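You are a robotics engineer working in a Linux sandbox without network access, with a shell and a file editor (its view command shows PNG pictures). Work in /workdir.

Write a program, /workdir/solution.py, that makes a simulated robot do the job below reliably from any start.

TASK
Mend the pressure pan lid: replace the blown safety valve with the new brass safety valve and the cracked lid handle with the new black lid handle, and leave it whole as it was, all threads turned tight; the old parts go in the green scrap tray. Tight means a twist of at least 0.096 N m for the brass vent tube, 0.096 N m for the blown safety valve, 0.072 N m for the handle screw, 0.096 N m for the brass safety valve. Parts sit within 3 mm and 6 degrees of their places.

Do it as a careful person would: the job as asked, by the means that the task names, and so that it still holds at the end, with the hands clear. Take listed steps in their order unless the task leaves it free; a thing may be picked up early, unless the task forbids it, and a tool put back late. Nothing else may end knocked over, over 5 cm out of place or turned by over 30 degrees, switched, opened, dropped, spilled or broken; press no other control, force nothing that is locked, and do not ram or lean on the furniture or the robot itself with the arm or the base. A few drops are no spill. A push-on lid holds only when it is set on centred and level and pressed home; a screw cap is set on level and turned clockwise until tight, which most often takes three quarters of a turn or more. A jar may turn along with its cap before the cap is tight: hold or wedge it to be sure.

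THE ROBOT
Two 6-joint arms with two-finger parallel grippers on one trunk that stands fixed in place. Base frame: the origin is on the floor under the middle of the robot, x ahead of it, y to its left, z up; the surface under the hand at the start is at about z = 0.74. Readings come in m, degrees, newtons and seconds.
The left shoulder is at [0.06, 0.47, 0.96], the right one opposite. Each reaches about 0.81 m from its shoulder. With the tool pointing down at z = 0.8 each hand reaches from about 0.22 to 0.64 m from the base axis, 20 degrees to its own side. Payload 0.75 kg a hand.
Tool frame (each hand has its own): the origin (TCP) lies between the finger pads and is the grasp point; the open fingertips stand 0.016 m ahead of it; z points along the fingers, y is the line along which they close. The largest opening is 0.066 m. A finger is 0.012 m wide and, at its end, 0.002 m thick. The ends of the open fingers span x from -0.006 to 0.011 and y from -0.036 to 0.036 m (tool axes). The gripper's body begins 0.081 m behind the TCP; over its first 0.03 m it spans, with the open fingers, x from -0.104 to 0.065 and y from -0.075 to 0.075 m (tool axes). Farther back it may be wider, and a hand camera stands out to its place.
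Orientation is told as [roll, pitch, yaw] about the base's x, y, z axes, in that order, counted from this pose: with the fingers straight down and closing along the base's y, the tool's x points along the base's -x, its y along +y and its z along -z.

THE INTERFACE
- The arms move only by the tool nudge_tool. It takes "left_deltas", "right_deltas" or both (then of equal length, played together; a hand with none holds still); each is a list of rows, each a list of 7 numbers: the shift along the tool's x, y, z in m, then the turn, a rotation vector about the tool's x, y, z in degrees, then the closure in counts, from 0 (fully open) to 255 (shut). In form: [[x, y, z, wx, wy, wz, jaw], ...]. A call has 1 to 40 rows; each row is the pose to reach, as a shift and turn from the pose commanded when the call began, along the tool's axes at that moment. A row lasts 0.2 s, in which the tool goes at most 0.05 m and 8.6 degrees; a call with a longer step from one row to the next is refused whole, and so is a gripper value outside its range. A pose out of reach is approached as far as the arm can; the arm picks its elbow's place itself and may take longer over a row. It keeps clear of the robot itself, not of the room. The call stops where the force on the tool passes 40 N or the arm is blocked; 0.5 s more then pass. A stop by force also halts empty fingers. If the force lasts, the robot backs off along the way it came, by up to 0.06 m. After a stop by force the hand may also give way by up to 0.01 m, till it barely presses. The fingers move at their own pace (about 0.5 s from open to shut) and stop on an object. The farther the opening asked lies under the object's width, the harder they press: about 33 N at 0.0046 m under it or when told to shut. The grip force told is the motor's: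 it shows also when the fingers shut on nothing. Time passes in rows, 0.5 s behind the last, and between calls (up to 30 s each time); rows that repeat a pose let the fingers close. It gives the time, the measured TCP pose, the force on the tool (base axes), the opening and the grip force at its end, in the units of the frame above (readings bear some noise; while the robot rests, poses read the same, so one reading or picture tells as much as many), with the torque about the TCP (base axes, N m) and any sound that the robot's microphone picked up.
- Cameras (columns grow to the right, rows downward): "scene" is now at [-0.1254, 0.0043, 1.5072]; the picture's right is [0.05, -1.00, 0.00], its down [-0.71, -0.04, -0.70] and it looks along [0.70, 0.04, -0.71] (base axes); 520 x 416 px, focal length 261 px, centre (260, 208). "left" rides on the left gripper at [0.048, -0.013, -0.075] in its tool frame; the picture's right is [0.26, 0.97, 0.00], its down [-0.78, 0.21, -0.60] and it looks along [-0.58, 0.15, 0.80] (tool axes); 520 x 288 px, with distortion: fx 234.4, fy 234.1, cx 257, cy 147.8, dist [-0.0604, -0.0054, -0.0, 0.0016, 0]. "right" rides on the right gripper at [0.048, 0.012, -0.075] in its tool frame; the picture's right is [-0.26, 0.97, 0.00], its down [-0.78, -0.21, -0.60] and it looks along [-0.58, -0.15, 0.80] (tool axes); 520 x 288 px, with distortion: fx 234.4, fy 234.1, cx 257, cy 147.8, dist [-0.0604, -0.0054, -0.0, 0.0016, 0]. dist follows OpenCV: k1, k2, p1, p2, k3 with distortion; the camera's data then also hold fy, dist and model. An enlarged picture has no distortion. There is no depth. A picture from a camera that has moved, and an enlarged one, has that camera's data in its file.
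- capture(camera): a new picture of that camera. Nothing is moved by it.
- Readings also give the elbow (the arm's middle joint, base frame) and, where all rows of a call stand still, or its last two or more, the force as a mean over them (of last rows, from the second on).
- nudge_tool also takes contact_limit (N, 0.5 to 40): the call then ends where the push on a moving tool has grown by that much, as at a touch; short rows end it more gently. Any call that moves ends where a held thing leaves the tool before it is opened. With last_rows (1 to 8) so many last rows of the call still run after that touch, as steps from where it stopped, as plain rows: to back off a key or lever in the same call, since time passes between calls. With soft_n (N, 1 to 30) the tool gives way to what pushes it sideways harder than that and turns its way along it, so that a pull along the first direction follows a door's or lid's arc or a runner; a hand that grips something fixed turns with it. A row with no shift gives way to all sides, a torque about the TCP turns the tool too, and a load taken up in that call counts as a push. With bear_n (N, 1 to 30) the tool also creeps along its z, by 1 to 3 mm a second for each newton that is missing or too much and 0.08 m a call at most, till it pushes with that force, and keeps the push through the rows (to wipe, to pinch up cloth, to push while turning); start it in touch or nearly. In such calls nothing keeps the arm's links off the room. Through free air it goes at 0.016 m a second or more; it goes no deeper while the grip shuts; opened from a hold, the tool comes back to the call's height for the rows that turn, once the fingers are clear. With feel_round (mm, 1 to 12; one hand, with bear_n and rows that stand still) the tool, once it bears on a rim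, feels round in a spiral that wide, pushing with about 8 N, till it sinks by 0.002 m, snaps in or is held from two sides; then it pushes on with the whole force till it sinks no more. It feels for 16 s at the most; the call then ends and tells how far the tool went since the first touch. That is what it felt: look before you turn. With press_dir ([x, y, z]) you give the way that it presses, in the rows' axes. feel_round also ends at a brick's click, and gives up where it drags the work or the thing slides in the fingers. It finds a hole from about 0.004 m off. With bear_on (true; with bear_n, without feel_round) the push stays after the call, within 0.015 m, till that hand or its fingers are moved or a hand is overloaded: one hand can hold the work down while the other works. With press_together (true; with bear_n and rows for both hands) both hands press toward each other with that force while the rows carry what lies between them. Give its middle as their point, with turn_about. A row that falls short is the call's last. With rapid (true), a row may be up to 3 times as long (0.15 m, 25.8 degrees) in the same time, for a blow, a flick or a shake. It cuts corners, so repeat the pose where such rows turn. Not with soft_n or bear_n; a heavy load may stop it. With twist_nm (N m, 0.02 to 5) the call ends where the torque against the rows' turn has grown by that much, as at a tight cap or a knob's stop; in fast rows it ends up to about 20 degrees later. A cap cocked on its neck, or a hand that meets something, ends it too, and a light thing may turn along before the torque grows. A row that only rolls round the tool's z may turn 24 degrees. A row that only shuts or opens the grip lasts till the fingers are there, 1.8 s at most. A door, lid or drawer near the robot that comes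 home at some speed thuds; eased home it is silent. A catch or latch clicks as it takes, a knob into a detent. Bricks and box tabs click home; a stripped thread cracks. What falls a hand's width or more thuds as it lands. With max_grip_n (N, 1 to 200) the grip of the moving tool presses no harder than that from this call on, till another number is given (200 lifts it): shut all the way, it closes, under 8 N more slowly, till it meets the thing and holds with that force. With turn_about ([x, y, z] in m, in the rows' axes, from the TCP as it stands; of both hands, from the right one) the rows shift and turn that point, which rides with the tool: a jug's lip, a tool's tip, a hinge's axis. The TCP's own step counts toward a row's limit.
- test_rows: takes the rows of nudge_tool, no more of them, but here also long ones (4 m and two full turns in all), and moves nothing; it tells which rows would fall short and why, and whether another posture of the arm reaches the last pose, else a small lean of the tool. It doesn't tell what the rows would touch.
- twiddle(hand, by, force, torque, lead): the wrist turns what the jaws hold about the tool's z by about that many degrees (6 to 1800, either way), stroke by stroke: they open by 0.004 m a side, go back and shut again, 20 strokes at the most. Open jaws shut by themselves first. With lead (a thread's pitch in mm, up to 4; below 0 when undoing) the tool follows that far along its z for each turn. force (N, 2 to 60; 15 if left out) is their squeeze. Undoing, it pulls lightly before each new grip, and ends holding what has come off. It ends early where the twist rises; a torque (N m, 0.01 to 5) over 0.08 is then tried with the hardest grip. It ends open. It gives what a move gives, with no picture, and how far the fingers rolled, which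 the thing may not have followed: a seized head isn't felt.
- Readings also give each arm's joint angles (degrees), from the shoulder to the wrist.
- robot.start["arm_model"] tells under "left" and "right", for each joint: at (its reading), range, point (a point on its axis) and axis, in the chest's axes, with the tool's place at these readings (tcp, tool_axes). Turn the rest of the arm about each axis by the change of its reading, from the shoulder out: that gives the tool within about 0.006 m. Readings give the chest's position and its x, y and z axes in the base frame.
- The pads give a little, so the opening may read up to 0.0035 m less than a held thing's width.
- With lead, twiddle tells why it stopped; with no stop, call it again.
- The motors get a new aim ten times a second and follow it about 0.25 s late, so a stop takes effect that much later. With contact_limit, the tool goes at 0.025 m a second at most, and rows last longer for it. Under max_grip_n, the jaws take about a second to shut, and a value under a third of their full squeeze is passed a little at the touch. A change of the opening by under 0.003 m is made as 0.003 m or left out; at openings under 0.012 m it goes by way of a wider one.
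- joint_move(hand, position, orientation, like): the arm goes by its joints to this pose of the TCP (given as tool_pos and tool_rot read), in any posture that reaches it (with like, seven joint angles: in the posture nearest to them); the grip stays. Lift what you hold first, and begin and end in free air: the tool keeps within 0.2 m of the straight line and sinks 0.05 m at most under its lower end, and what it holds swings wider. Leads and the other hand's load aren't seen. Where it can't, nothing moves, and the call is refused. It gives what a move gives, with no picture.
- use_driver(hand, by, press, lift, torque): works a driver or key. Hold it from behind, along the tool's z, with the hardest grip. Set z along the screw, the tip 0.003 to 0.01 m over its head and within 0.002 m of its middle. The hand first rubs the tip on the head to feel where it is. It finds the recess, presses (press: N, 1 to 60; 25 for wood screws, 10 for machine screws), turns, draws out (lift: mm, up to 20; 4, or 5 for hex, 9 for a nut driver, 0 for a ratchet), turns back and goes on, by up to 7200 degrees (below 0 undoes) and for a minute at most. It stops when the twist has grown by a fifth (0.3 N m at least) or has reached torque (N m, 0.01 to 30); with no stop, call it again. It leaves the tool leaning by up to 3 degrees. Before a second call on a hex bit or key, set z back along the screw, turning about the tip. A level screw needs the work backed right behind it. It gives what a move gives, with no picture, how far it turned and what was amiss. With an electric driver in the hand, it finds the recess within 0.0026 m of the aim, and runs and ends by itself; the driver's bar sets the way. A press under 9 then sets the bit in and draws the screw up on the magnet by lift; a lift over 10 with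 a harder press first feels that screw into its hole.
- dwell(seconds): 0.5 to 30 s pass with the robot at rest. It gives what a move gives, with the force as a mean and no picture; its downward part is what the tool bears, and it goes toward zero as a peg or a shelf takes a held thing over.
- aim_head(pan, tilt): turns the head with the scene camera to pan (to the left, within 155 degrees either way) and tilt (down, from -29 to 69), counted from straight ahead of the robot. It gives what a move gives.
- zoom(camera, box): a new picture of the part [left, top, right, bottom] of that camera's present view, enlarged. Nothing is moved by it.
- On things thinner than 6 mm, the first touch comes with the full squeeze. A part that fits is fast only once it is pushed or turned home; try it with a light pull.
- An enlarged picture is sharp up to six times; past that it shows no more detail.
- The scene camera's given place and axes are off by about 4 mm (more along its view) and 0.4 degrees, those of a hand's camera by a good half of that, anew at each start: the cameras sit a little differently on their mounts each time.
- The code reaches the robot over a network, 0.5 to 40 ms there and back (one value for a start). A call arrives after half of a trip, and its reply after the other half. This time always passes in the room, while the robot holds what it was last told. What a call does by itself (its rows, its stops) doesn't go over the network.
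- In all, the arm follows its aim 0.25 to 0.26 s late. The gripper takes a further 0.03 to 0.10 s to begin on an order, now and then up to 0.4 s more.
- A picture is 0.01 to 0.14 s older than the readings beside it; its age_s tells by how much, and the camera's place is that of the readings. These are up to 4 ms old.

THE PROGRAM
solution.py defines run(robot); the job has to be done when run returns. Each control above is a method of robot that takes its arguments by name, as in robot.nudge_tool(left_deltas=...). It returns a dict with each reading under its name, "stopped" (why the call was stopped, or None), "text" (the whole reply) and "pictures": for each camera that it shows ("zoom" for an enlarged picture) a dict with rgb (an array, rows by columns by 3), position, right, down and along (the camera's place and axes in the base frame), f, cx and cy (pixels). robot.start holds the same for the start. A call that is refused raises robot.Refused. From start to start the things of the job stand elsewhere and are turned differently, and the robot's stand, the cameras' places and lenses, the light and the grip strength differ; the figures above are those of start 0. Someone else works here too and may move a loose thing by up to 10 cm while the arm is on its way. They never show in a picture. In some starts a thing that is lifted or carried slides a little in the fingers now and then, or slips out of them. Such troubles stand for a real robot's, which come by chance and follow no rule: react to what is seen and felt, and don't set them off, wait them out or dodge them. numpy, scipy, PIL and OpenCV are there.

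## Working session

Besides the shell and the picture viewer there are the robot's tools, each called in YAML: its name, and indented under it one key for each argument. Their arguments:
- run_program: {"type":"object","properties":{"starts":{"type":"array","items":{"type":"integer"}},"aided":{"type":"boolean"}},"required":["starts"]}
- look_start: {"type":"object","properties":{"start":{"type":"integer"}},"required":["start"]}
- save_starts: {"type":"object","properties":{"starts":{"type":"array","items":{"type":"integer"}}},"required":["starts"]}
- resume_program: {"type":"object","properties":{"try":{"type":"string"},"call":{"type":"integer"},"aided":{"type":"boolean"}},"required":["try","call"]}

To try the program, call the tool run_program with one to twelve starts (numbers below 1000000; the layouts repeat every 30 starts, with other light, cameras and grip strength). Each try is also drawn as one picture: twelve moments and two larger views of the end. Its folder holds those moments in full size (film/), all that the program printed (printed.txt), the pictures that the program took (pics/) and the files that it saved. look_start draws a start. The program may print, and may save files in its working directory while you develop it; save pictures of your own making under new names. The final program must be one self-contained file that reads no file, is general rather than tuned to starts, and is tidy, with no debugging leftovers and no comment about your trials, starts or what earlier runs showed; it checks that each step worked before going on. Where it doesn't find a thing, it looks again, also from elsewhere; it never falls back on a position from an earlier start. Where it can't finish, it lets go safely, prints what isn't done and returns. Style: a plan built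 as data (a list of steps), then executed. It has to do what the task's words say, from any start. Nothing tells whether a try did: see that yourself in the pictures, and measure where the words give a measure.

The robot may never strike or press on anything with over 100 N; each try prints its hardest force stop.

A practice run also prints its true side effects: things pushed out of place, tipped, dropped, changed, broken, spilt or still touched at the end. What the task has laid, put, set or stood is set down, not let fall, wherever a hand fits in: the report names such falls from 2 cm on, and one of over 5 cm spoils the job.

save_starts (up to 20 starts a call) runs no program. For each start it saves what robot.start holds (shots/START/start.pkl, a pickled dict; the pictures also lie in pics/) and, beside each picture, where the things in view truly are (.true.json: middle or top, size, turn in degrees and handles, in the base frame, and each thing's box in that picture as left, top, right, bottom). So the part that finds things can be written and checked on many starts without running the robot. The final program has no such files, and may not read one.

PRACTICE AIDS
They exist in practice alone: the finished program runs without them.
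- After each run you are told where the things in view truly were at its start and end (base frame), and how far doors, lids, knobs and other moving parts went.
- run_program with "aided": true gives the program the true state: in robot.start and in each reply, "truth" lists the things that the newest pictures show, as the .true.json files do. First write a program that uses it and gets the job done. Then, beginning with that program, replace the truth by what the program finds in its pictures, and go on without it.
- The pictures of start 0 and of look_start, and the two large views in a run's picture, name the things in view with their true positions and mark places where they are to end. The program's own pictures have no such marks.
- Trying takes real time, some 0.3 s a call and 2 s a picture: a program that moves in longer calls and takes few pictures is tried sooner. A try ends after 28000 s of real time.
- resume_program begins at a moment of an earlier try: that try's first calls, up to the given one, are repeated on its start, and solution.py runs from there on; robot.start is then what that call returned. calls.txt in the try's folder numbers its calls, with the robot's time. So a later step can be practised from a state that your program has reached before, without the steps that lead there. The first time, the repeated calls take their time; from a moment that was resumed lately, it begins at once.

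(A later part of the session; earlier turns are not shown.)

```bash
cd /workdir; cat src/30_models.py src/40_arm.py
```

```text
# ---------------------------------------------------------------- the things, in mm
# Every part of the lid is drawn where it sits on the whole lid: origin on the table under the lid's
# middle, x along the handle. Screws and valves have their origin under the middle of the head.

def sections(*cuts):
    return [(x, side * y, z) for x, y, heights in cuts for side in (-1, 1) for z in heights]


def pair(corners, opening, **options):
    return [Solid([(x, side * (opening / MM / 2 + y), z) for x, y, z in corners], **options) for side in (-1, 1)]


def basin(half_x, half_y, corner, wall, top, chamfer=0):
    """A tray: its outline, its floor and its four walls."""
    outline = [p for x in (-1, 1) for y in (-1, 1) for z, inset in ((0, chamfer), (2 * chamfer, 0), (top, 0))
               for p in circle(corner - inset, z, x * (half_x - corner), y * (half_y - corner), 24)]
    return ([Solid(outline, fold=60, blocks=False), box(-half_x + 3, half_x - 3, half_y - 3, 0, 4, weight=0)]
            + [box(side * half_x, side * (half_x - wall), half_y - corner / 2, 0, top, weight=0) for side in (-1, 1)]
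            + [box(corner / 2 - half_x, half_x - corner / 2, wall / 2, 0, top, side * (half_y - wall / 2), weight=0)
               for side in (-1, 1)])


FINGER_END = [(-1.7, -0.07, 16), (8.34, -0.07, 16), (-1.7, 1.5, 16), (8.34, 1.5, 16)]
FINGER_TIP = FINGER_END + [(-12.2, 2.8, -14), (13, 2.8, -14), (-4, 19, -14), (14.2, 14.8, -14)]
FINGER = FINGER_END + [(-30.4, 7.8, -66), (21.1, 7.8, -66), (-8, 49.3, -66), (24.4, 37.8, -66)]
KNUCKLE = [(x, y, z) for y in (9, 27) for x, z in ((15, -24.5), (21.5, -39), (27.7, -51), (12, -70), (0, -70))]
FINGER_POINTS = np.vstack([samples(pair(FINGER_TIP, 0)[1:], 3.5 * MM), samples(pair(FINGER, 0)[1:] + pair(KNUCKLE, 0)[1:], 12 * MM)])
BODY_POINTS = MM * np.array([(x, y, -74) for x in np.linspace(-110, 70, 10) for y in np.linspace(-80, 80, 7)]
                            + [(x, y, -115) for x in (-110, 70) for y in np.linspace(-80, 80, 7)]
                            + [(x, y, -57) for x in (45, 70) for y in (-35, 0, 35)])
TIP = np.array([0.0, 0.0, 16 * MM])


def fingers(opening):
    return pair(FINGER_TIP, opening, fold=180)


def hand(opening):
    return pair(FINGER, opening, weight=0) + pair(KNUCKLE, opening, weight=0)


def hand_points(opening):
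    finger = FINGER_POINTS + (0, opening / 2, 0)
    return np.vstack([finger, finger * (1, -1, 1), BODY_POINTS])


SWAY = 0.03 * np.maximum(TIP[2] - 0.02 - hand_points(0.0)[:, 2], 0.0)

SCREW = [lathe([(4.6, 0), (4.6, 2.8), (3.72, 4)]), Ring(0, 0, 4, 2.8), lathe([(2, -18), (2.5, -17.3), (2.5, 0)], fold=60, weight=2)]
SLOT = MM * np.array([[[(r, side * y, 1.15 * r - 3.15) for r in np.linspace(0.9, 2.45, 6)] for side in (-1, 1)] for y in (0.54, 0.78)])
VALVE = [lathe([(10.35, 0), (10.35, 10.9)], n=6), lathe([(4.45, 10.9), (4.45, 12)]), lathe([(3.9, -7), (3.9, 0)])]
GUARD = [box(77, 121, 13, 50, 52), box(121, 123, 16.8, 50, 72)] + [Ring(x, 0, 52, 3.33) for x in (86, 110)]
HANDLE = [box(74, 124, 15, 36, 50),
          rounded(sections((36, 9.24, (53.2, 54.4)), (71.1, 11.94, (53.2, 54.4))), 3),
          rounded(sections((127.5, 10.7, (36.1, 46)), (160.6, 8.07, (36.1, 46))), 4),
          rounded(sections((160.6, 8.07, (36.1, 46)), (242, 11.4, (36.1, 46)), (247.4, 9.25, (36.1, 46)),
                           (250.9, 5.7, (36.1, 46))), 4),
          rounded(sections((235.9, 7.55, (3, 36)), (245.2, 7.55, (3, 36))), 3)]
HANDLE += [Ring(x, 0, 50, 3.16) for x in (86, 110)]
LID = [lathe([(98.3, 0), (98.3, 17.9)], n=96), lathe([(88.05, 20.3), (75.1, 26.6)], n=96),
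       lathe([(11, 26.7), (9.5, 36.4)]), lathe([(10.5, 28.7), (9.53, 36.4)], 46), Ring(46, 0, 36.4, 4.4),
       box(75.4, 121.8, 13.55, 21, 36), lathe([(14.67, 46.7), (14.67, 67.85), (7.8, 71.4)]), lathe([(7.8, 71.4), (7.8, 80.7)])]
LID += [part for x in (86, 110) for part in (lathe([(4.82, 36), (4.82, 39.8), (4, 41.45)], x), Ring(x, 0, 41.45, 2.6))]
STUDS, STUD_THREAD = 5.4 * MM, 2.65 * MM
RACK_TOP, RACK_HOLES = 19.0, ((-30.3, 3.1), (-70.4, 3.1), (-115.5, 4.45))
TRAY = basin(160, 110, 17, 5, 12.5) + [box(-134, -12.3, 13, 4, RACK_TOP), box(-66.3, -50.6, 19.5, 4, 40, 65.5)]
TRAY += [Ring(x, 0, RACK_TOP, radius, weight=2) for x, radius in RACK_HOLES]
SCRAP = basin(149.3, 79.2, 14, 4, 29, 2)
DRIVER = moved([lathe([(10, -101), (15.5, -95), (16, -55), (14, -30), (10.5, -17)], n=24, fold=180),
                lathe([(10.5, -17), (11, -5), (7, 0)], n=24, fold=180), lathe([(2.5, 0), (2.5, 102)], n=12, fold=180)],
               pose((0, 0, 13 * MM), turn((0, 93.4, 0))))


# ---------------------------------------------------------------- the arms

JOINTS = [0, 1, 3, 4, 5, 6]
LEAD_UP = np.array([0.10, 0.52, 0.32, 0.10, 0.12, 0.10])
LEAD_DOWN = np.array([0.10, 0.98, 0.30, 0.10, 0.12, 0.10])
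MOST_LEAD = np.array([1.0, 2.5, 1.5, 0.6, 0.6, 0.6])
LEAD_AT_REST = (LEAD_UP - LEAD_DOWN) / 2
SOFTNESS = np.array([0.1, 0.22, 0.18, 0.0, 0.0, 0.0])
OFFSET_DOUBT = np.array([1.0, 1.0, 1.0, 2.0, 2.0, 2.0])
STICK = np.array([0.08, 0.12, 0.12, 0.10, 0.10, 0.10])
JOINT_CHOICES = [[j for j in range(6) if k >> j & 1] for k in range(1, 64)]
SHUT = 255.0
WRIST = np.array([0.0, 0.0, -0.2])


def jaw_for(opening):
    return float(np.interp(opening / MM, [0.0, 11.8, 14.0, 26.9, 45.1, 66.1], [SHUT, 210, 200, 150, 80, 0]))


class Trouble(Exception):
    """A step did not work."""


class Link:
    """Calls the robot and keeps its newest readings."""

    def __init__(self, robot):
        self.robot, self.now, self.arms = robot, robot.start, []

    def call(self, control, **arguments):
        reply = getattr(self.robot, control)(**arguments)
        if "left_tool_pos" in reply:
            self.now = reply
            for arm in self.arms:
                arm.read()
        return reply

    def picture(self, camera):
        return self.call("capture", camera=camera)["pictures"][camera]

    def enlarged(self, camera, lens, point, span):
        """A picture that is about `span` high at a point. `lens` is the camera's whole view."""
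        times = min(lens.height / (span * lens.scale(point)), 6.0)
        if times < 1.1:
            return self.picture(camera)
        half = np.array([lens.width, lens.height]) / times / 2
        middle = np.clip(lens.project(point), half, (lens.width, lens.height) - half)
        corners = [float(x) for x in (*(middle - half), *(middle + half))]
        return self.call("zoom", camera=camera, box=corners)["pictures"]["zoom"]


class Chain:
    """The kinematics of one arm, angles in degrees."""

    def __init__(self, model, chest):
        self.zero = np.array(model["at"])[JOINTS]
        self.limits = np.array(model["range"])[JOINTS]
        self.points = carry(chest, np.array(model["point"])[JOINTS])
        self.axes = unit(np.array(model["axis"])[JOINTS]) @ chest[:3, :3].T
        u, _, v = np.linalg.svd(np.array(model["tool_axes"]).T)
        self.end = chest @ pose(model["tcp"], u @ v)

    def walk(self, joints):
        """The tool's pose, and a point on each joint's axis with its direction."""
        motion, points, axes = np.eye(4), [], []
        for point, axis, angle in zip(self.points, self.axes, joints - self.zero):
            points.append(carry(motion, point)), axes.append(motion[:3, :3] @ axis)
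            rot = turn(axis * angle)
            motion = motion @ pose(point - rot @ point, rot)
        return motion @ self.end, np.array(points), np.array(axes)

    def forward(self, joints):
        return self.walk(joints)[0]

    def slopes(self, joints, point):
        """How a point that rides with the tool shifts (m) and turns (degrees) for a degree of each joint."""
        _, points, axes = self.walk(joints)
        return np.vstack([np.radians(np.cross(axes, point - points)).T, axes.T])

    def solve(self, goal, joints):
        """The joint angles nearest to the given ones that reach a pose, or None."""
        joints, weights = np.array(joints, float), np.array([300.0] * 3 + [1.0] * 3)
        for _ in range(25):
            here = self.forward(joints)
            miss = twist_of(goal @ inv(here), here[:3, 3]) * weights
            if np.abs(miss).max() < 2e-3:
                return joints
            slopes = self.slopes(joints, here[:3, 3]) * weights[:, None]
            step = np.linalg.solve(slopes.T @ slopes + 1e-4 * np.eye(6), slopes.T @ miss)
            joints += step * min(1.0, 20 / max(np.abs(step).max(), 1e-9))
        return None


def between(a, b, share):
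    return pose(a[:3, 3] + share * (b[:3, 3] - a[:3, 3]),
                turn(share * turn_of(b[:3, :3] @ a[:3, :3].T)) @ a[:3, :3])


def gap(a, b):
    """How far two poses lie apart, in m and in degrees."""
    return np.linalg.norm(a[:3, 3] - b[:3, 3]), np.linalg.norm(turn_of(a[:3, :3].T @ b[:3, :3]))


class Arm:
    """One arm with its hand and camera.

    The joints truly stand a few degrees off their readings; `offsets` is learnt from every look at a
    thing that lies level. They also stick, so `aim`, their command, is kept ahead of them."""

    def __init__(self, link, side):
        self.link, self.side = link, side
        start = link.robot.start
        chest = pose(start["chest position"], np.array(start["chest axes"], float).T)
        self.chain = Chain(start["arm_model"][side], chest)
        self.offsets, self.doubt = np.zeros(6), np.diag(OFFSET_DOUBT ** 2)
        self.learnt_at = None
        self.jaw, self.touching, self.calibrated, self.shunned = 0.0, False, False, []
        self.read()
        self.lens = View(start["pictures"][side])
        self.mount = inv(self.told) @ self.lens.camera
        self.aim = self.joints + self.felt_lead()
        link.arms.append(self)

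    def reading(self, name):
        return np.array(self.link.now[f"{self.side}_{name}"], float)

    def read(self):
        rot = Rotation.from_euler("xyz", self.reading("tool_rot"), degrees=True).as_matrix() @ DOWNWARD
        self.told = pose(self.reading("tool_pos"), rot)
        angles = self.reading("joint angles")[JOINTS]
        solved = self.chain.solve(self.told, angles)
        self.joints = angles if solved is None else solved
        self.opening = float(self.reading("opening"))
        self.force = self.reading("mean force" if f"{self.side}_mean force" in self.link.now else "wrist_force")
        self.torque = float(-self.reading("torque") @ rot[:, 2])

    def felt_lead(self):
        """How far the commands lead the joints, by the force reading. Friction shows in it only by half."""
        wrist = self.chain.walk(self.joints)[1][4]
        torques = -np.degrees(self.force @ self.chain.slopes(self.joints, wrist)[:3])
        return SOFTNESS * torques * (1 if self.touching else 2)

    @property
    def place(self):
        return self.chain.forward(self.joints + self.offsets)

    def distance(self, points):
        """How far points lie from the shoulder, seen from above."""
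        return np.linalg.norm((points - self.chain.points[0])[..., :2], axis=-1)

    def joints_for(self, goal, near):
        joints = self.chain.solve(goal, near + self.offsets)
        return None if joints is None else joints - self.offsets

    def posture(self, goal):
        """The joint angles that reach a pose with the elbow up and the wrist bent down, or None."""
        links, joints = self.chain, self.chain.zero.copy()
        if self.distance(carry(goal, WRIST)) > 0.59:
            return None
        bearings = [np.degrees(np.arctan2(*(a[:3, 3] - links.points[0])[1::-1])) for a in (links.end, goal)]
        joints[0] += (bearings[1] - bearings[0]) * np.sign(links.axes[0][2])
        here, _, axes = links.walk(joints)
        rest = goal[:3, :3] @ (align(here[:3, 2], goal[:3, 2]) @ here[:3, :3]).T
        joints[5] += turn_of(rest) @ goal[:3, 2] * np.sign(axes[5] @ here[:3, 2])
        joints = self.joints_for(goal, joints)
        if joints is None:
            return None
        joints[5] = wrap(joints[5])
        inside = (joints > links.limits[:, 0] + 4) & (joints < links.limits[:, 1] - 4)
        return joints if inside.all() and joints[0] < 70 and joints[2] > 25 and joints[4] > 8 and abs(joints[3]) < 110 else None

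    def strain(self, goal):
        """How awkward a pose is for the arm: 0 where it is easy, infinite out of reach or at the robot's own
        stand. Poses like those in which something went wrong count as awkward."""
        joints, body = self.posture(goal), carry(goal, BODY_POINTS)
        if joints is None or ((body[:, 0] < 0.18) & (body[:, 2] < 0.93)).any():
            return np.inf
        mishaps = sum(distance < 0.03 and angle < 14 for distance, angle in (gap(goal, tool) for tool in self.shunned))
        over = np.array([3 * (joints[0] - 64), 72 - joints[2], joints[2] - 140, 35 - joints[4], joints[4] - 110,
                         abs(joints[3]) - 55, abs(joints[5]) - 145])
        return float(((np.maximum(over, 0) / 12) ** 2).sum() + (joints[5] / 250) ** 2 + 2.5 * mishaps)

    # ------------------------------------------------------------ moving

    def set_jaw(self, opening):
        if opening is not None:
            self.jaw = jaw_for(opening)

    def play(self, aims, jaws=None, **options):
        """One call through the given joint commands. Gives why it was stopped, or None."""
        back = inv(self.chain.forward(self.aim))
        steps = [back @ self.chain.forward(aim) for aim in aims]
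        jaws = [self.jaw] * len(aims) if jaws is None else jaws
        rows = [[float(x) for x in (*step[:3, 3], *turn_of(step[:3, :3]), jaw)] for step, jaw in zip(steps, jaws)]
        stopped = self.link.call("nudge_tool", **{f"{self.side}_deltas": rows}, **options)["stopped"]
        lead = self.felt_lead()
        if not stopped:
            asked = aims[-1] - self.joints
            lead = asked if self.touching else np.where(SOFTNESS > 0, (asked + lead) / 2, np.clip(asked, -LEAD_UP, LEAD_UP))
        self.aim = self.joints + np.clip(lead, -MOST_LEAD, MOST_LEAD)
        return stopped

    def run(self, aims, jaws=None):
        stopped = self.play(aims, jaws)
        if stopped:
            raise Trouble(f"the {self.side} arm stopped: {stopped}")

    def route(self, goals, pace, turn_pace):
        """Joint commands along straight lines through the goals, each joint led by what it sticks."""
        aims, here, joints, lead = [], self.place, self.joints, self.aim - self.joints
        for goal in goals:
            length, angle = gap(here, goal)
            rows = int(max(1, np.ceil(length / pace), np.ceil(angle / turn_pace)))
            for row in range(1, rows + 1):
                reached = self.joints_for(between(here, goal, row / rows), joints)
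                if reached is None:
                    raise Trouble(f"a place is out of the {self.side} arm's reach")
                way = reached - joints
                lead = lead + np.minimum(np.abs(way) * rows / 0.1, 1) * (np.where(way > 0, LEAD_UP, -LEAD_DOWN) - lead)
                aims.append(reached + lead)
                joints = reached
            here = goal
        return aims

    def move(self, *goals, opening=None, pace=0.025, turn_pace=6.0):
        self.set_jaw(opening)
        self.touching = False
        aims = self.route(goals, pace, turn_pace)
        for part in np.array_split(np.array(aims), int(np.ceil(len(aims) / 24))):
            self.run(list(part))

    def push(self, newtons):
        """What the joint commands must lead by to press straight down."""
        return -newtons * SOFTNESS * np.degrees(self.chain.slopes(self.joints, self.told[:3, 3])[2])

    def bear(self, newtons=0.0):
        """Take the strain off the joints, so that they don't creep on, and leave a push straight down."""
        self.touching = newtons > 0
        self.play([self.joints + LEAD_AT_REST + self.push(newtons)] * 3)

    def step(self, chosen, by, rows=1):
        """Turn only the chosen joints."""
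        aim, way = self.joints + LEAD_AT_REST, np.zeros(6)
        aim[chosen] = self.joints[chosen] + np.where(by > 0, LEAD_UP[chosen], -LEAD_DOWN[chosen])
        way[chosen] = by
        rows = max(rows, int(np.ceil(np.abs(by).sum() / 3)))
        self.run([aim + way * min(row / rows, 1) for row in range(rows + 2)])

    def slopes(self, point):
        return self.chain.slopes(self.joints + self.offsets, carry(self.place, point))

    def miss(self, goal, point):
        """The shift and turn, in the base frame, that would take a point of the tool to its goal."""
        return twist_of(goal @ inv(self.place), carry(self.place, point))

    def settle(self, goal, point=TIP, within=1.2 * MM):
        """Small steps, each by the joints that suit it best, till the tool is near its goal."""
        self.touching = False
        weights = np.array([1 / within] * 3 + [1.5] * 3)
        for _ in range(4):
            want, slopes = self.miss(goal, point) * weights, self.slopes(point) * weights[:, None]
            if np.abs(want).max() < 1:
                break
            options = []
            for chosen in JOINT_CHOICES:
                part = slopes[:, chosen]
                step = np.linalg.lstsq(part, want, rcond=None)[0]
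                options.append((((part @ step - want) ** 2).sum() + ((part * STICK[chosen]) ** 2).sum(), chosen, step))
            _, chosen, step = min(options, key=lambda option: option[0])
            self.step(chosen, 0.9 * step)
        if np.linalg.norm(self.miss(goal, point)[:3]) > 0.01:
            raise Trouble(f"the {self.side} hand does not get to its place")

    def line_up(self, goal, point=TIP, sinking=False, within=0.35 * MM):
        """Turn the wrist, which hardly sticks, till a point of the tool is right over its goal, or till
        `sink` would take it there."""
        self.touching = False
        weights = np.array([1 / within, 1 / within, 2.5])
        for _ in range(7):
            miss, slopes = self.miss(goal, point), self.slopes(point)
            way = slopes[:, 1] / slopes[2, 1] if sinking else np.eye(6)[2]
            miss = (miss - way * miss[2])[[0, 1, 5]] * weights
            slopes = (slopes - np.outer(way, slopes[2]))[[0, 1, 5], 3:] * weights[:, None]
            if np.abs(miss).max() < 1:
                break
            by = np.linalg.solve(slopes.T @ slopes + 0.3 * np.eye(3), slopes.T @ miss)
            useful = np.abs(by) * np.linalg.norm(slopes, axis=0) > 0.4
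            if useful.any():
                self.step(np.arange(3, 6)[useful], by[useful])

    def height(self, point=TIP):
        return carry(self.place, point)[2]

    def plumb(self, level, point=TIP):
        """Take a point straight up or down to a height, by the shoulder and the wrist alone."""
        way = level - self.height(point)
        self.touching = False
        by = np.linalg.lstsq(self.slopes(point)[:3, [1, 3, 4]], way * UP, rcond=0.05)[0]
        self.step([1, 3, 4], by, rows=1 + int(abs(way) / (3 * MM)))

    def sink(self, level, point=TIP, spare=0.0):
        """Lower a point to a height by the shoulder alone, pressing lightly on what stops it. Gives how
        far above that height it stays."""
        for extra in (0.0, spare):
            way = level - self.height(point)
            if way < -0.3 * MM:
                self.touching = True
                self.step([1], np.array([(way - extra) / self.slopes(point)[2, 1]]), rows=1 + int(-way / (2.5 * MM)))
        return self.height(point) - level

    def grip(self, opening):
        """Move only the fingers. Gives the opening reached."""
        self.set_jaw(opening)
        self.play([self.aim] * 2)
        return self.opening

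    def rolled(self, degrees):
        """The present command with the hand rolled clockwise, as seen from above."""
        _, _, axes = self.chain.walk(self.joints)
        return self.aim + np.r_[np.zeros(5), degrees * np.sign(axes[5] @ self.told[:3, 2])]

    def roll_rows(self, start, end, jaw, pace=23.5, push=0.0):
        steps = max(1, int(np.ceil(abs(end - start) / pace)))
        return [(self.rolled(start + (end - start) * (k + 1) / steps) + push, jaw) for k in range(steps)]

    def strokes(self, starts, end):
        """For each start: roll there with open fingers, grip and roll to `end`, in degrees from the present roll.
        Ends holding. Gives why it was stopped, or None."""
        rows, angle = [], 0.0
        for start in starts:
            rows += self.roll_rows(angle, angle, self.jaw) + self.roll_rows(angle, start, self.jaw) + self.roll_rows(start, start, SHUT)
            rows += self.roll_rows(start, end, SHUT) + self.roll_rows(end, end, SHUT)
            angle = end
        return self.play(*zip(*rows))

    def roll(self, degrees, pace=23.5, **options):
        """Roll clockwise and stay. Gives why the roll was stopped, or None."""
        aims = [aim for aim, _ in self.roll_rows(0.0, degrees, self.jaw, pace)]
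        return self.play(aims + aims[-1:], **options)

    # ------------------------------------------------------------ seeing

    def views(self, point, *spans):
        """Pictures that are about so high at a point."""
        self.lens.camera = self.place @ self.mount
        return [View(self.link.enlarged(self.side, self.lens, point, span), self.lens.camera) for span in spans]

    def in_view(self):
        """The hand, as something that hides other things."""
        return hand(self.opening), self.place, 0.5 * MM

    def sight(self, views, model, place, about, strays, others, riders):
        """Fit a thing that lies level, and improve the joint offsets by it. Each of `strays` is a guess at
        how far (m, degrees) it may lie from `place`; the later ones serve where the first fits poorly."""
        doubt = np.zeros((10, 10))
        doubt[:6, :6] = self.doubt
        if self.learnt_at is not None:
            travel = np.abs(self.joints - self.learnt_at)
            doubt[:6, :6] += np.diag(0.02 ** 2 + (0.004 * travel) ** 2 + (0.002 * travel[:5].sum()) ** 2)
        slopes = np.zeros((6, 10))
        slopes[:, :6] = -self.chain.slopes(self.joints + self.offsets, carry(place, about))
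        slopes[:3, 6:9], slopes[5, 9] = np.eye(3), 1.0
        slopes = np.kron(np.eye(2), place[:3, :3].T) @ slopes
        priors = [doubt + np.diag([0.0] * 6 + [far, far, 0.4 * MM, turned]) ** 2 for far, turned in strays]
        spreads = [slopes @ prior @ slopes.T + doubts(0.2 * MM, 0.1) for prior in priors]
        seen, which = find_any(views, model, place, spreads, about, others, riders)
        if seen.score < FAIR:
            return seen
        gain = priors[which] @ slopes.T @ np.linalg.inv(spreads[which])
        change = gain @ twist_of(inv(place) @ seen.place, about)
        self.doubt = (priors[which] - gain @ (spreads[which] - seen.doubt) @ gain.T)[:6, :6]
        before = self.place
        self.offsets, self.learnt_at = self.offsets + change[:6], self.joints
        for view in views:
            view.camera = self.place @ self.mount
        found = self.place @ inv(before) @ seen.place
        level = spin(yaw_of(found))
        return seen._replace(place=pose(carry(found, about) - carry(level, about)) @ level)

    def calibrate(self):
        """Find how the camera sits on its mount, from how it sees the fingers."""
        about, groups = np.array([0.003, 0, 0.016]), []
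        for opening in (0.014, 0.05):
            self.grip(opening)
            tips = [about] if opening < 0.02 else [about + (0, side * self.opening / 2, 0) for side in (-1, 1)]
            views = [self.views(carry(self.place, tip - (0, 0, 0.006)), 0.034)[0] for tip in tips]
            for view in views:
                view.camera, view.model = self.mount, fingers(self.opening)
            groups += views
        tries = [fit(groups, None, place, doubts(3 * MM, 0.25), self.mount[:3, 3], expected=np.eye(4), start=3 * MM)
                 for _, place in seek(groups[0], groups[0].model, [np.eye(4)], 7 * MM, about, grain=0.3 * MM)]
        best = fit(groups, None, max(tries, key=score_of).place, doubts(15 * MM, 0.25), self.mount[:3, 3],
                   expected=np.eye(4), start=0.6 * MM)
        if best.score < FAIR:
            raise Trouble(f"the {self.side} camera does not show the fingers clearly")
        self.mount, self.calibrated = inv(best.place) @ self.mount, True
```

```bash
cd /workdir; cat src/50_things.py src/60_bench.py
```

```text
# ---------------------------------------------------------------- what is known of the things

Grip = namedtuple("Grip", "tool width cost")
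Thread = namedtuple("Thread", "pitch length period width opening leeway press")
Post = namedtuple("Post", "seat tool half rest")


def grips(pinches, pads):
    """All ways to hold a thing, each as the tool's pose in the thing's frame. A pinch is a point, the line
    to close along, the width there and a cost; a pad is where that point lies on the fingers, and a cost."""
    for point, line, width, cost in pinches:
        for y in (unit(line), -unit(line)):
            for angle in np.arange(0, 360, 7.5):
                x = turn(y * angle) @ unit(np.cross(y, UP + (1e-6, 0, 0)))
                rot = np.array([x, y, np.cross(x, y)]).T
                for across, deep, extra in pads:
                    tool = pose(np.array(point) * MM - rot @ (TIP + (across * MM, 0, -deep * MM)), rot)
                    yield Grip(tool, width * MM, cost + extra)


def round_about(point, angles, width, cost=0.0):
    return [(point, turn((0, 0, angle))[:, 0], width, cost) for angle in angles]


class Kind:
    """One sort of thing: where to look at it (`focus`, in pictures so high), the point that goes first into
    its seat (`foot`), how to hold it, which of its sides can lie down, and from what slant it rocks onto the first."""

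    def __init__(self, model, focus, spans, foot=(0, 0, 0), pinches=(), pads=(), downs=(), thread=None, slants=()):
        self.model, self.spans, self.thread = model, spans, thread
        self.focus, self.foot = np.array(focus) * MM, np.array(foot) * MM
        self.grips = list(grips(pinches, pads))
        self.spins = range(0, 360, thread.period or 30) if thread else [0]
        corners = np.vstack([part.points for part in model])
        self.size = np.ptp(corners, axis=0).max()
        self.points = samples(model, self.size / 16)
        self.body = np.vstack([part.middle + 0.6 * (samples([part], self.size / 5) - part.middle)
                               for part in model if part.blocks])
        faces, self.middle = ConvexHull(corners).equations[:, :3], (corners.min(0) + corners.max(0)) / 2

        def lying(tilt):
            return shift(*-carry(tilt, self.middle)[:2], -carry(tilt, corners)[:, 2].min()) @ tilt

        self.rests = [lying(pose(rot=align(faces[(faces @ unit(down)).argmax()], -UP))) for down in downs]
        self.slants = [lying(pose(rot=turn((slant, 0, 0))) @ self.rests[0]) for slant in slants]
        self.leans = [lying(pose(rot=turn((0, tilt, 0))) @ spin(angle)) for tilt in (0, 22, 45, 65, 90, 115, 135, 158)
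                      for angle in range(0, thread.period or 1, 30)] if thread else self.rests

    def turned(self, postures):
        """Postures in all the headings, some degrees apart, in which they look different."""
        def period(posture):
            return self.thread.period or 1 if self.thread and abs(posture[2, 2]) > 0.99 else 360
        return [spin(heading) @ posture for posture in postures for heading in range(0, period(posture), 15 if self.size < 0.1 else 5)]


X, Y = np.eye(3)[:2]
SCREWS = Kind(SCREW, (0, 0, -4), (0.10, 0.036), (0, 0, -18), round_about((0, 0, 1.5), range(0, 180, 30), 9.0),
              [(2.8, 4, 0), (5, 3.5, 0.8), (2.8, 2.2, 0.8), (5, 2, 1.4)], [(1, 0, -0.1), UP],
              Thread(0.8 * MM, 4.8 * MM, None, 9 * MM, 0.013, 1.2 * MM, 6))
VALVES = Kind(VALVE, (0, 0, 3), (0.10, 0.04), (0, 0, -7),
              round_about((0, 0, 5.5), (30, 90, 150), 17.9) + round_about((0, 0, 5.5), (0, 60, 120), 20.7, 2.0),
              [(2, 6, 0), (4, 4, 0.4), (5, 2.5, 1.0)], [-UP, (0.866, 0.5, 0), UP], Thread(1.3 * MM, 4.0 * MM, 60, 18 * MM, 0.028, 1.6 * MM, 14))
GUARDS = Kind(GUARD, (105, 0, 54), (0.11, 0.055), (98, 0, 50),
              [((122, 0, 63), Y, 33.6, 0), ((100, 0, 51), Y, 26, 3), ((88, 0, 51), UP, 2, 3), ((122, 0, 64), X, 2, 3)],
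              [(2.5, 6, 0), (4, 3, 1)], [-UP, X, Y, -Y, (-0.41, 0, 0.91)])
HANDLES = Kind(HANDLE, (112, 0, 48), (0.2, 0.075), (98, 0, 36),
               [((x, 0, z), line, width, cost) for x, z, cost in ((112, 44, 0), (140, 41, 0.3), (175, 41, 0.5))
                for line, width in ((Y, 30), (UP, 16))] + [((240.5, 0, 8), X, 15.3, 3)],
               [(3, 5.5, 0), (4, 3, 1)], [(-0.2, 0, -1), Y, -Y, UP], slants=(-14, 14))
LIDS = Kind(LID, (85, 0, 45), (0.2, 0.06), pinches=[((95, 0, 40), Y, 30, 0)], pads=[(3, 10, 0), (3, 3, 1)])
TRAYS = Kind(TRAY, (-50, 0, 19), (0.2, 0.06))
SCRAPS = Kind(SCRAP, (0, 0, 15), (0.3,))
DRIVERS = Kind(DRIVER, (-50, 0, 15), (0.2,))


STEEL = (-0.5, 0.5), (-0.1, 0.3), (28, 256)
BRASS = (0.4, 1.6), (0.15, 0.7), (25, 256)
SOOTY = (-0.3, 0.6), (-0.1, 0.35), (0, 80)
BLACK = (-0.6, 0.35), (-0.1, 0.3), (0, 80)
FADED = (-0.2, 0.5), (-0.1, 0.25), (25, 140)


def work_pose(x, z, lean=0.0):
    return shift(x * MM, 0, z * MM) @ pose(rot=turn((0, -lean, 0)) @ DOWNWARD) @ shift(0, 0, -TIP[2])


INNER = Post(shift(86 * MM, 0, 52 * MM), work_pose(87.2, 52.4), 19, 0)
OUTER = Post(shift(110 * MM, 0, 52 * MM), work_pose(110.2, 53.6, 8), 19, 4)
VENT = Post(shift(46 * MM, 0, 36.4 * MM), work_pose(47, 39.3), 30, 0)


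class Thing:
    """A thing and its `seat` on its `holder`: a tray, the lid, an arm or, without one, the table."""

    def __init__(self, name, kind, tint=None, holder=None, seat=None, post=None, seen=True):
        self.name, self.kind, self.tint, self.holder, self.seat, self.post = name, kind, tint, holder, seat, post
        self.seen, self.lost, self.tries = seen, False, 0
        self.viewer, self.stray, self.slots, self.hints, self.misses = None, None, None, [], []
        self.wound = self.full if post and holder else 0.0

    @property
    def full(self):
        """The degrees that take a screw or valve from the start of its thread to its seat; `wound` counts them."""
        return 360 * self.kind.thread.length / self.kind.thread.pitch

    @property
    def rise(self):
        return self.seat[2, 3] - self.post.seat[2, 3]

    @property
    def place(self):
        return self.seat if self.holder is None else self.holder.place @ self.seat

    @property
    def focus(self):
        return carry(self.place, self.kind.focus)

    def put(self, holder, place):
        self.holder, self.seat = holder, place if holder is None else inv(holder.place) @ place


class Spot:
    """Where a thing is to go: any of some seats on a holder, `depth` deep in a hole, which may lead through
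    some loose `plates`. A hole wants an upright hand."""

    def __init__(self, holder, seats, depth=0.0, plates=()):
        self.holder, self.seats, self.depth, self.plates = holder, seats, depth, plates
        self.fuss = 2.2 if depth else 1.0

    def place(self, seat):
        return seat if self.holder is None else self.holder.place @ seat


class Lost(Trouble):
    """A thing is not where it was thought to be."""

    def __init__(self, thing):
        super().__init__(f"the {thing.name} is not where it was")
        thing.lost, thing.hints = True, [(thing.holder, thing.seat)]


# ---------------------------------------------------------------- the bench: seeing it and moving over it

STILL, NUDGED, UNSURE, WAY_OFF = (0.7 * MM, 0.4), (2 * MM, 2.0), (9 * MM, 4.0), (22 * MM, 6.0)
IN_HAND = [((1.2 * MM, 0.3 * MM, 1.2 * MM), (1.5, 3, 2)), ((4 * MM, 0.5 * MM, 4 * MM), (4, 14, 8)),
           ((9 * MM, 1 * MM, 9 * MM), (6, 32, 10))]
BY_ITS_HEAD = [((2 * MM, 0.5 * MM, 2 * MM), (8, 8, 1)), IN_HAND[-1]]
PLAY = {HANDLES: ((0.4 * MM, 0.4 * MM, 0.03 * MM), (0.03, 0.03, 1.5)), GUARDS: ((MM, MM, 0.03 * MM), (0.03, 0.03, 3.0))}
LYING_FLAT = [((1.2 * MM, 1.2 * MM, 0.03 * MM), (0.03, 0.03, 2.5))]
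AT_REST = [((1.5 * MM, 1.5 * MM, 0.6 * MM), (2, 2, 3)), ((8 * MM, 8 * MM, 1.5 * MM), (5, 5, 14))]


class Bench:
    """The two arms and what they know of the things on the table."""

    def __init__(self, robot):
        self.link = Link(robot)
        self.left, self.right = self.arms = Arm(self.link, "left"), Arm(self.link, "right")
        self.lid, self.tray, self.scrap = self.bases = (
            Thing("lid", LIDS), Thing("repair tray", TRAYS), Thing("scrap tray", SCRAPS))
        things = [*self.bases,
                  Thing("cracked handle", HANDLES, FADED, self.lid, np.eye(4)),
                  Thing("guard", GUARDS, STEEL, self.lid, np.eye(4)),
                  Thing("inner screw", SCREWS, STEEL, self.lid, INNER.seat, INNER),
                  Thing("outer screw", SCREWS, STEEL, self.lid, OUTER.seat, OUTER),
                  Thing("blown valve", VALVES, SOOTY, self.lid, VENT.seat, VENT, seen=False),
                  Thing("new handle", HANDLES, BLACK, self.tray, shift(-144.4 * MM, 65.9 * MM, 4 * MM)),
                  Thing("screwdriver", DRIVERS, None, self.tray, shift(0, -62.5 * MM, 4 * MM), seen=False),
                  Thing("new valve", VALVES, BRASS, post=VENT)]
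        self.things = {thing.name: thing for thing in things}
        self.edges = None

    def other(self, arm):
        return self.right if arm is self.left else self.left

    def nearest_arm(self, point, rather=None):
        return min(self.arms, key=lambda arm: arm.distance(point) - 0.12 * (arm is (rather or self.left)))

    def known(self, *without):
        """The things whose place is known, but for the given ones and what rides on those."""
        def sure(thing):
            return not isinstance(thing, Thing) or (
                thing.seat is not None and not thing.lost and thing not in without and sure(thing.holder))
        return [thing for thing in self.things.values() if sure(thing)]

    def held(self, arm):
        return next((thing for thing in self.known() if thing.holder is arm), None)

    def solids(self, *without):
        return [part.moved(thing.place) for thing in self.known(*without) if thing.holder not in self.arms
                for part in thing.kind.model if part.blocks]

    def hiders(self, arm, point, *without):
        """What may stand between an arm's camera and a point."""
        return [arm.in_view()] + [(thing.kind.model, thing.place, (0.7 if thing.seen else 2) * MM) for thing in self.known()
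                                  if thing not in without and np.linalg.norm(thing.focus - point) < 0.1 + thing.kind.size]

    def whole(self, base, without=None):
        """The parts that have been seen to ride on a tray or the lid, and the model of it with them."""
        riders = [thing for thing in self.things.values()
                  if thing.holder is base and thing.seen and not thing.lost and thing is not without]
        return riders, base.kind.model + [part for thing in riders for part in moved(thing.kind.model, thing.seat)]

    # ------------------------------------------------------------ the hand cameras

    def sight(self, arm, views, base, point, without=None):
        """Correct the place of a tray or the lid, and the arm's joint offsets. Tells whether it was there."""
        things = self.whole(base, without)[0]
        loose = [thing for thing in things if base is self.lid and not thing.post]
        model = base.kind.model + [part for thing in things if thing not in loose for part in moved(thing.kind.model, thing.seat)]
        riders = [Rider(thing.kind.model, thing.seat, np.eye(4) if self.misfit(thing) < 3.5 * MM else thing.seat,
                        doubts(*PLAY[thing.kind]), thing.kind.foot) for thing in loose]
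        strays = [base.stray, UNSURE] if base.viewer is arm else [UNSURE, WAY_OFF]
        seen = arm.sight(views, model, base.place, carry(inv(base.place), point), strays,
                         self.hiders(arm, point, base, *things), riders)
        if seen.score >= FAIR:
            base.seat, base.viewer, base.stray = seen.place, arm, STILL
            for thing, seat in zip(loose, seen.seats):
                thing.seat = seat
        return seen.score >= FAIR or seen.count < 30

    def misfit(self, part, seat=np.eye(4)):
        """How far the screw holes of the handle or the guard lie from where they are at a seat on the lid."""
        holes = [INNER.seat[:3, 3], OUTER.seat[:3, 3]]
        off = carry(part.seat, holes) - carry(seat, holes)
        return np.linalg.norm(off[:, :2], axis=1).max() if part.holder is self.lid and off[:, 2].max() < 2.6 * MM else np.inf

    def refit(self, arm, views, thing, slacks):
        """Correct the place of a part. `slacks` say how far it may have shifted and turned: along the tool's
        axes if it is held, else along the table's. Tells whether it was there."""
        axes = thing.place[:3, :3].T @ (arm.place[:3, :3] if thing.holder is arm else np.eye(3))
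        seen, _ = find_any(views, thing.kind.model, thing.place, [doubts(*slack, axes) for slack in slacks],
                           thing.kind.focus, self.hiders(arm, thing.focus, thing))
        if seen.score >= FAIR:
            thing.put(thing.holder, seen.place)
            thing.seen, thing.viewer = True, arm
            self.ground(arm, thing)
        return seen.score >= FAIR

    def ground(self, arm, thing):
        """A part on the bare table that seems to float or to be sunk in tells how far the arm's shoulder sags."""
        hold, sag = inv(arm.place) @ thing.place, TABLE - carry(thing.place, thing.kind.points)[:, 2].min()
        if thing.holder is None and abs(sag) < 9 * MM:
            arm.offsets[1] += sag / arm.slopes(carry(hold, thing.kind.middle))[2, 1]
            thing.put(None, arm.place @ hold)

    def examine(self, arm, thing, point=None, slacks=AT_REST):
        """Look at a thing from where the hand is, and at what it lies on."""
        point = thing.focus if point is None else point
        views = arm.views(point, *thing.kind.spans)
        base = thing if thing in self.bases else thing.holder
        if base in self.bases and not self.sight(arm, views, base, point, None if base is thing else thing):
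            raise Lost(base)
        if base is None and thing.viewer is not arm:
            slacks = slacks[1:]
        if base is not thing and not self.refit(arm, views[::-1] if base and thing.seen else views, thing, slacks):
            raise Lost(thing)
        return views

    def vantage(self, arm, point, height, side=0.0):
        """A pose from which the hand's camera has a clear view of a point."""
        way = point - arm.chain.points[0]
        facing = pose(point, turn((0, 0, np.degrees(np.arctan2(way[1], way[0])))))
        poses = [facing @ pose(rot=turn((0, -lean, 0))) @ spin(side) @ pose(rot=DOWNWARD) @ shift(0, 0, -height - TIP[2])
                 for lean in (0, 12, 24, 36)]
        strains = [arm.strain(tool) + 0.5 * k for k, tool in enumerate(poses)]
        return poses[int(np.argmin(strains))]

    def visit(self, arm, thing):
        if thing.holder is None and thing not in self.bases and arm.learnt_at is None:
            self.visit(arm, min(self.bases, key=lambda base: arm.distance(base.focus)))
        self.travel(arm, self.vantage(arm, thing.focus, 0.06 if arm.learnt_at is not None else 0.09), 0.06)
        return self.examine(arm, thing)

    # ------------------------------------------------------------ moving

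    def outline(self, arm, opening=None):
        """Points of the hand and of what it holds, in the tool's frame."""
        thing = self.held(arm)
        if thing:
            return np.vstack([hand_points(arm.opening), carry(thing.seat, thing.kind.points)])
        return np.vstack([hand_points(arm.opening), hand_points(opening or arm.opening)])

    def travel(self, arm, goal, opening=None):
        """Go up, across and down again, no higher than it takes to clear everything."""
        if self.other(arm).distance(self.other(arm).place[:3, 3]) > 0.3 and not self.parking:
            self.park(self.other(arm))
        end = arm.posture(goal)
        if end is None:
            raise Trouble(f"a place is out of the {arm.side} arm's reach")
        start, points, solids = arm.place, self.outline(arm, opening), self.solids()
        shares = np.linspace(0, 1, 2 + int(max(gap(start, goal)[0] / 0.02, np.abs(end - arm.joints).max() / 6)))
        path = [arm.chain.forward(arm.joints + arm.offsets + share * (end - arm.joints)) for share in shares]
        margin, level = (14 if self.held(arm) else 22) * MM, min(start[2, 3], goal[2, 3])
        for share, tool in zip(shares, path):
            tool[2, 3] = max(level, start[2, 3] + share * (goal[2, 3] - start[2, 3]))
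            while clearance(solids, carry(tool, points), margin) < margin:
                level = tool[2, 3] = tool[2, 3] + 4 * MM
        for tool in path:
            tool[2, 3] = max(tool[2, 3], level)
        if level > start[2, 3] + 3 * MM:
            arm.move(path[0], pace=0.012)
        arm.move(*path[1:], opening=opening)
        if level > goal[2, 3] + 3 * MM:
            arm.move(goal, pace=0.012)

    parking = False

    def park(self, arm):
        """Take an arm out of the way and out of the head camera's view."""
        goal = pose(arm.chain.points[0] * (1, 1.17, 0) + (0.22, 0, 1.08), DOWNWARD)
        if gap(arm.place, goal)[0] > 0.04:
            self.parking = True
            try:
                if arm.height() < TABLE + 0.12:
                    arm.move(shift(0, 0, 0.05) @ arm.place, pace=0.012)
                self.travel(arm, goal)
            finally:
                self.parking = False

    # ------------------------------------------------------------ finding room

    def room(self, points, solids):
        """How far points lie, seen from above, from what stands higher than they do."""
        out = np.ones(len(points))
        for solid in solids:
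            if solid.points[:, 2].max() > points[0, 2]:
                hull = ConvexHull(solid.points[:, :2]).equations
                out = np.minimum(out, (points[:, :2] @ hull[:, :2].T + hull[:, 2]).max(1))
        return out

    def brink(self, points):
        """How far points lie from the table's edge."""
        return -(points[:, :2] @ self.edges[:, :2].T + self.edges[:, 2]).max(1)

    def free_seats(self, thing, holder, rest, arms, headings=range(0, 360, 45), margin=0.04, places=1):
        """For each heading the best free seats on a tray's floor or the table, the best first."""
        if holder:
            half, frame = holder.kind.model[0].points.max(0) - 0.025, holder.place @ shift(0, 0, 4 * MM)
        else:
            half, frame = (0.22, 0.6), shift(0.42, 0.15, TABLE)
        grid = np.array([(x, y, 0) for x in np.arange(-half[0], half[0], 0.015) for y in np.arange(-half[1], half[1], 0.015)])
        middles, solids = carry(frame, grid), self.solids(thing)
        effort = np.linalg.norm(middles - thing.focus, axis=1) / 0.3
        for arm in arms:
            effort += (np.maximum(np.abs(arm.distance(middles) - 0.4) - 0.09, 0) / 0.05) ** 2
        options = []
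        for heading in headings:
            shadow = carry(spin(heading) @ rest, thing.kind.points) * (1, 1, 0)
            shadow = shadow[np.unique((shadow / 0.018).round(), axis=0, return_index=True)[1]] + 5 * MM * UP
            points = carry(frame, (grid[:, None] + shadow).reshape(-1, 3))
            room = self.room(points, solids).reshape(len(grid), -1).min(1)
            brink = self.brink(points).reshape(len(grid), -1).min(1) if holder is None else 1.0
            cost = effort + 20 * np.maximum(1 - room / margin, 0) ** 2 + 100 * (room < 0.004) + (np.maximum(0.045 - brink, 0) / 0.005) ** 2
            for _ in range(places):
                seat = frame @ flat(*grid[cost.argmin()], heading) @ rest
                options.append((cost.min(), inv(holder.place) @ seat if holder else seat))
                cost[np.linalg.norm(grid - grid[cost.argmin()], axis=1) < 0.4 / places] = np.inf
        options.sort(key=lambda option: option[0])
        return [seat for cost, seat in options if cost < options[0][0] + (2 if holder else 16)]
```

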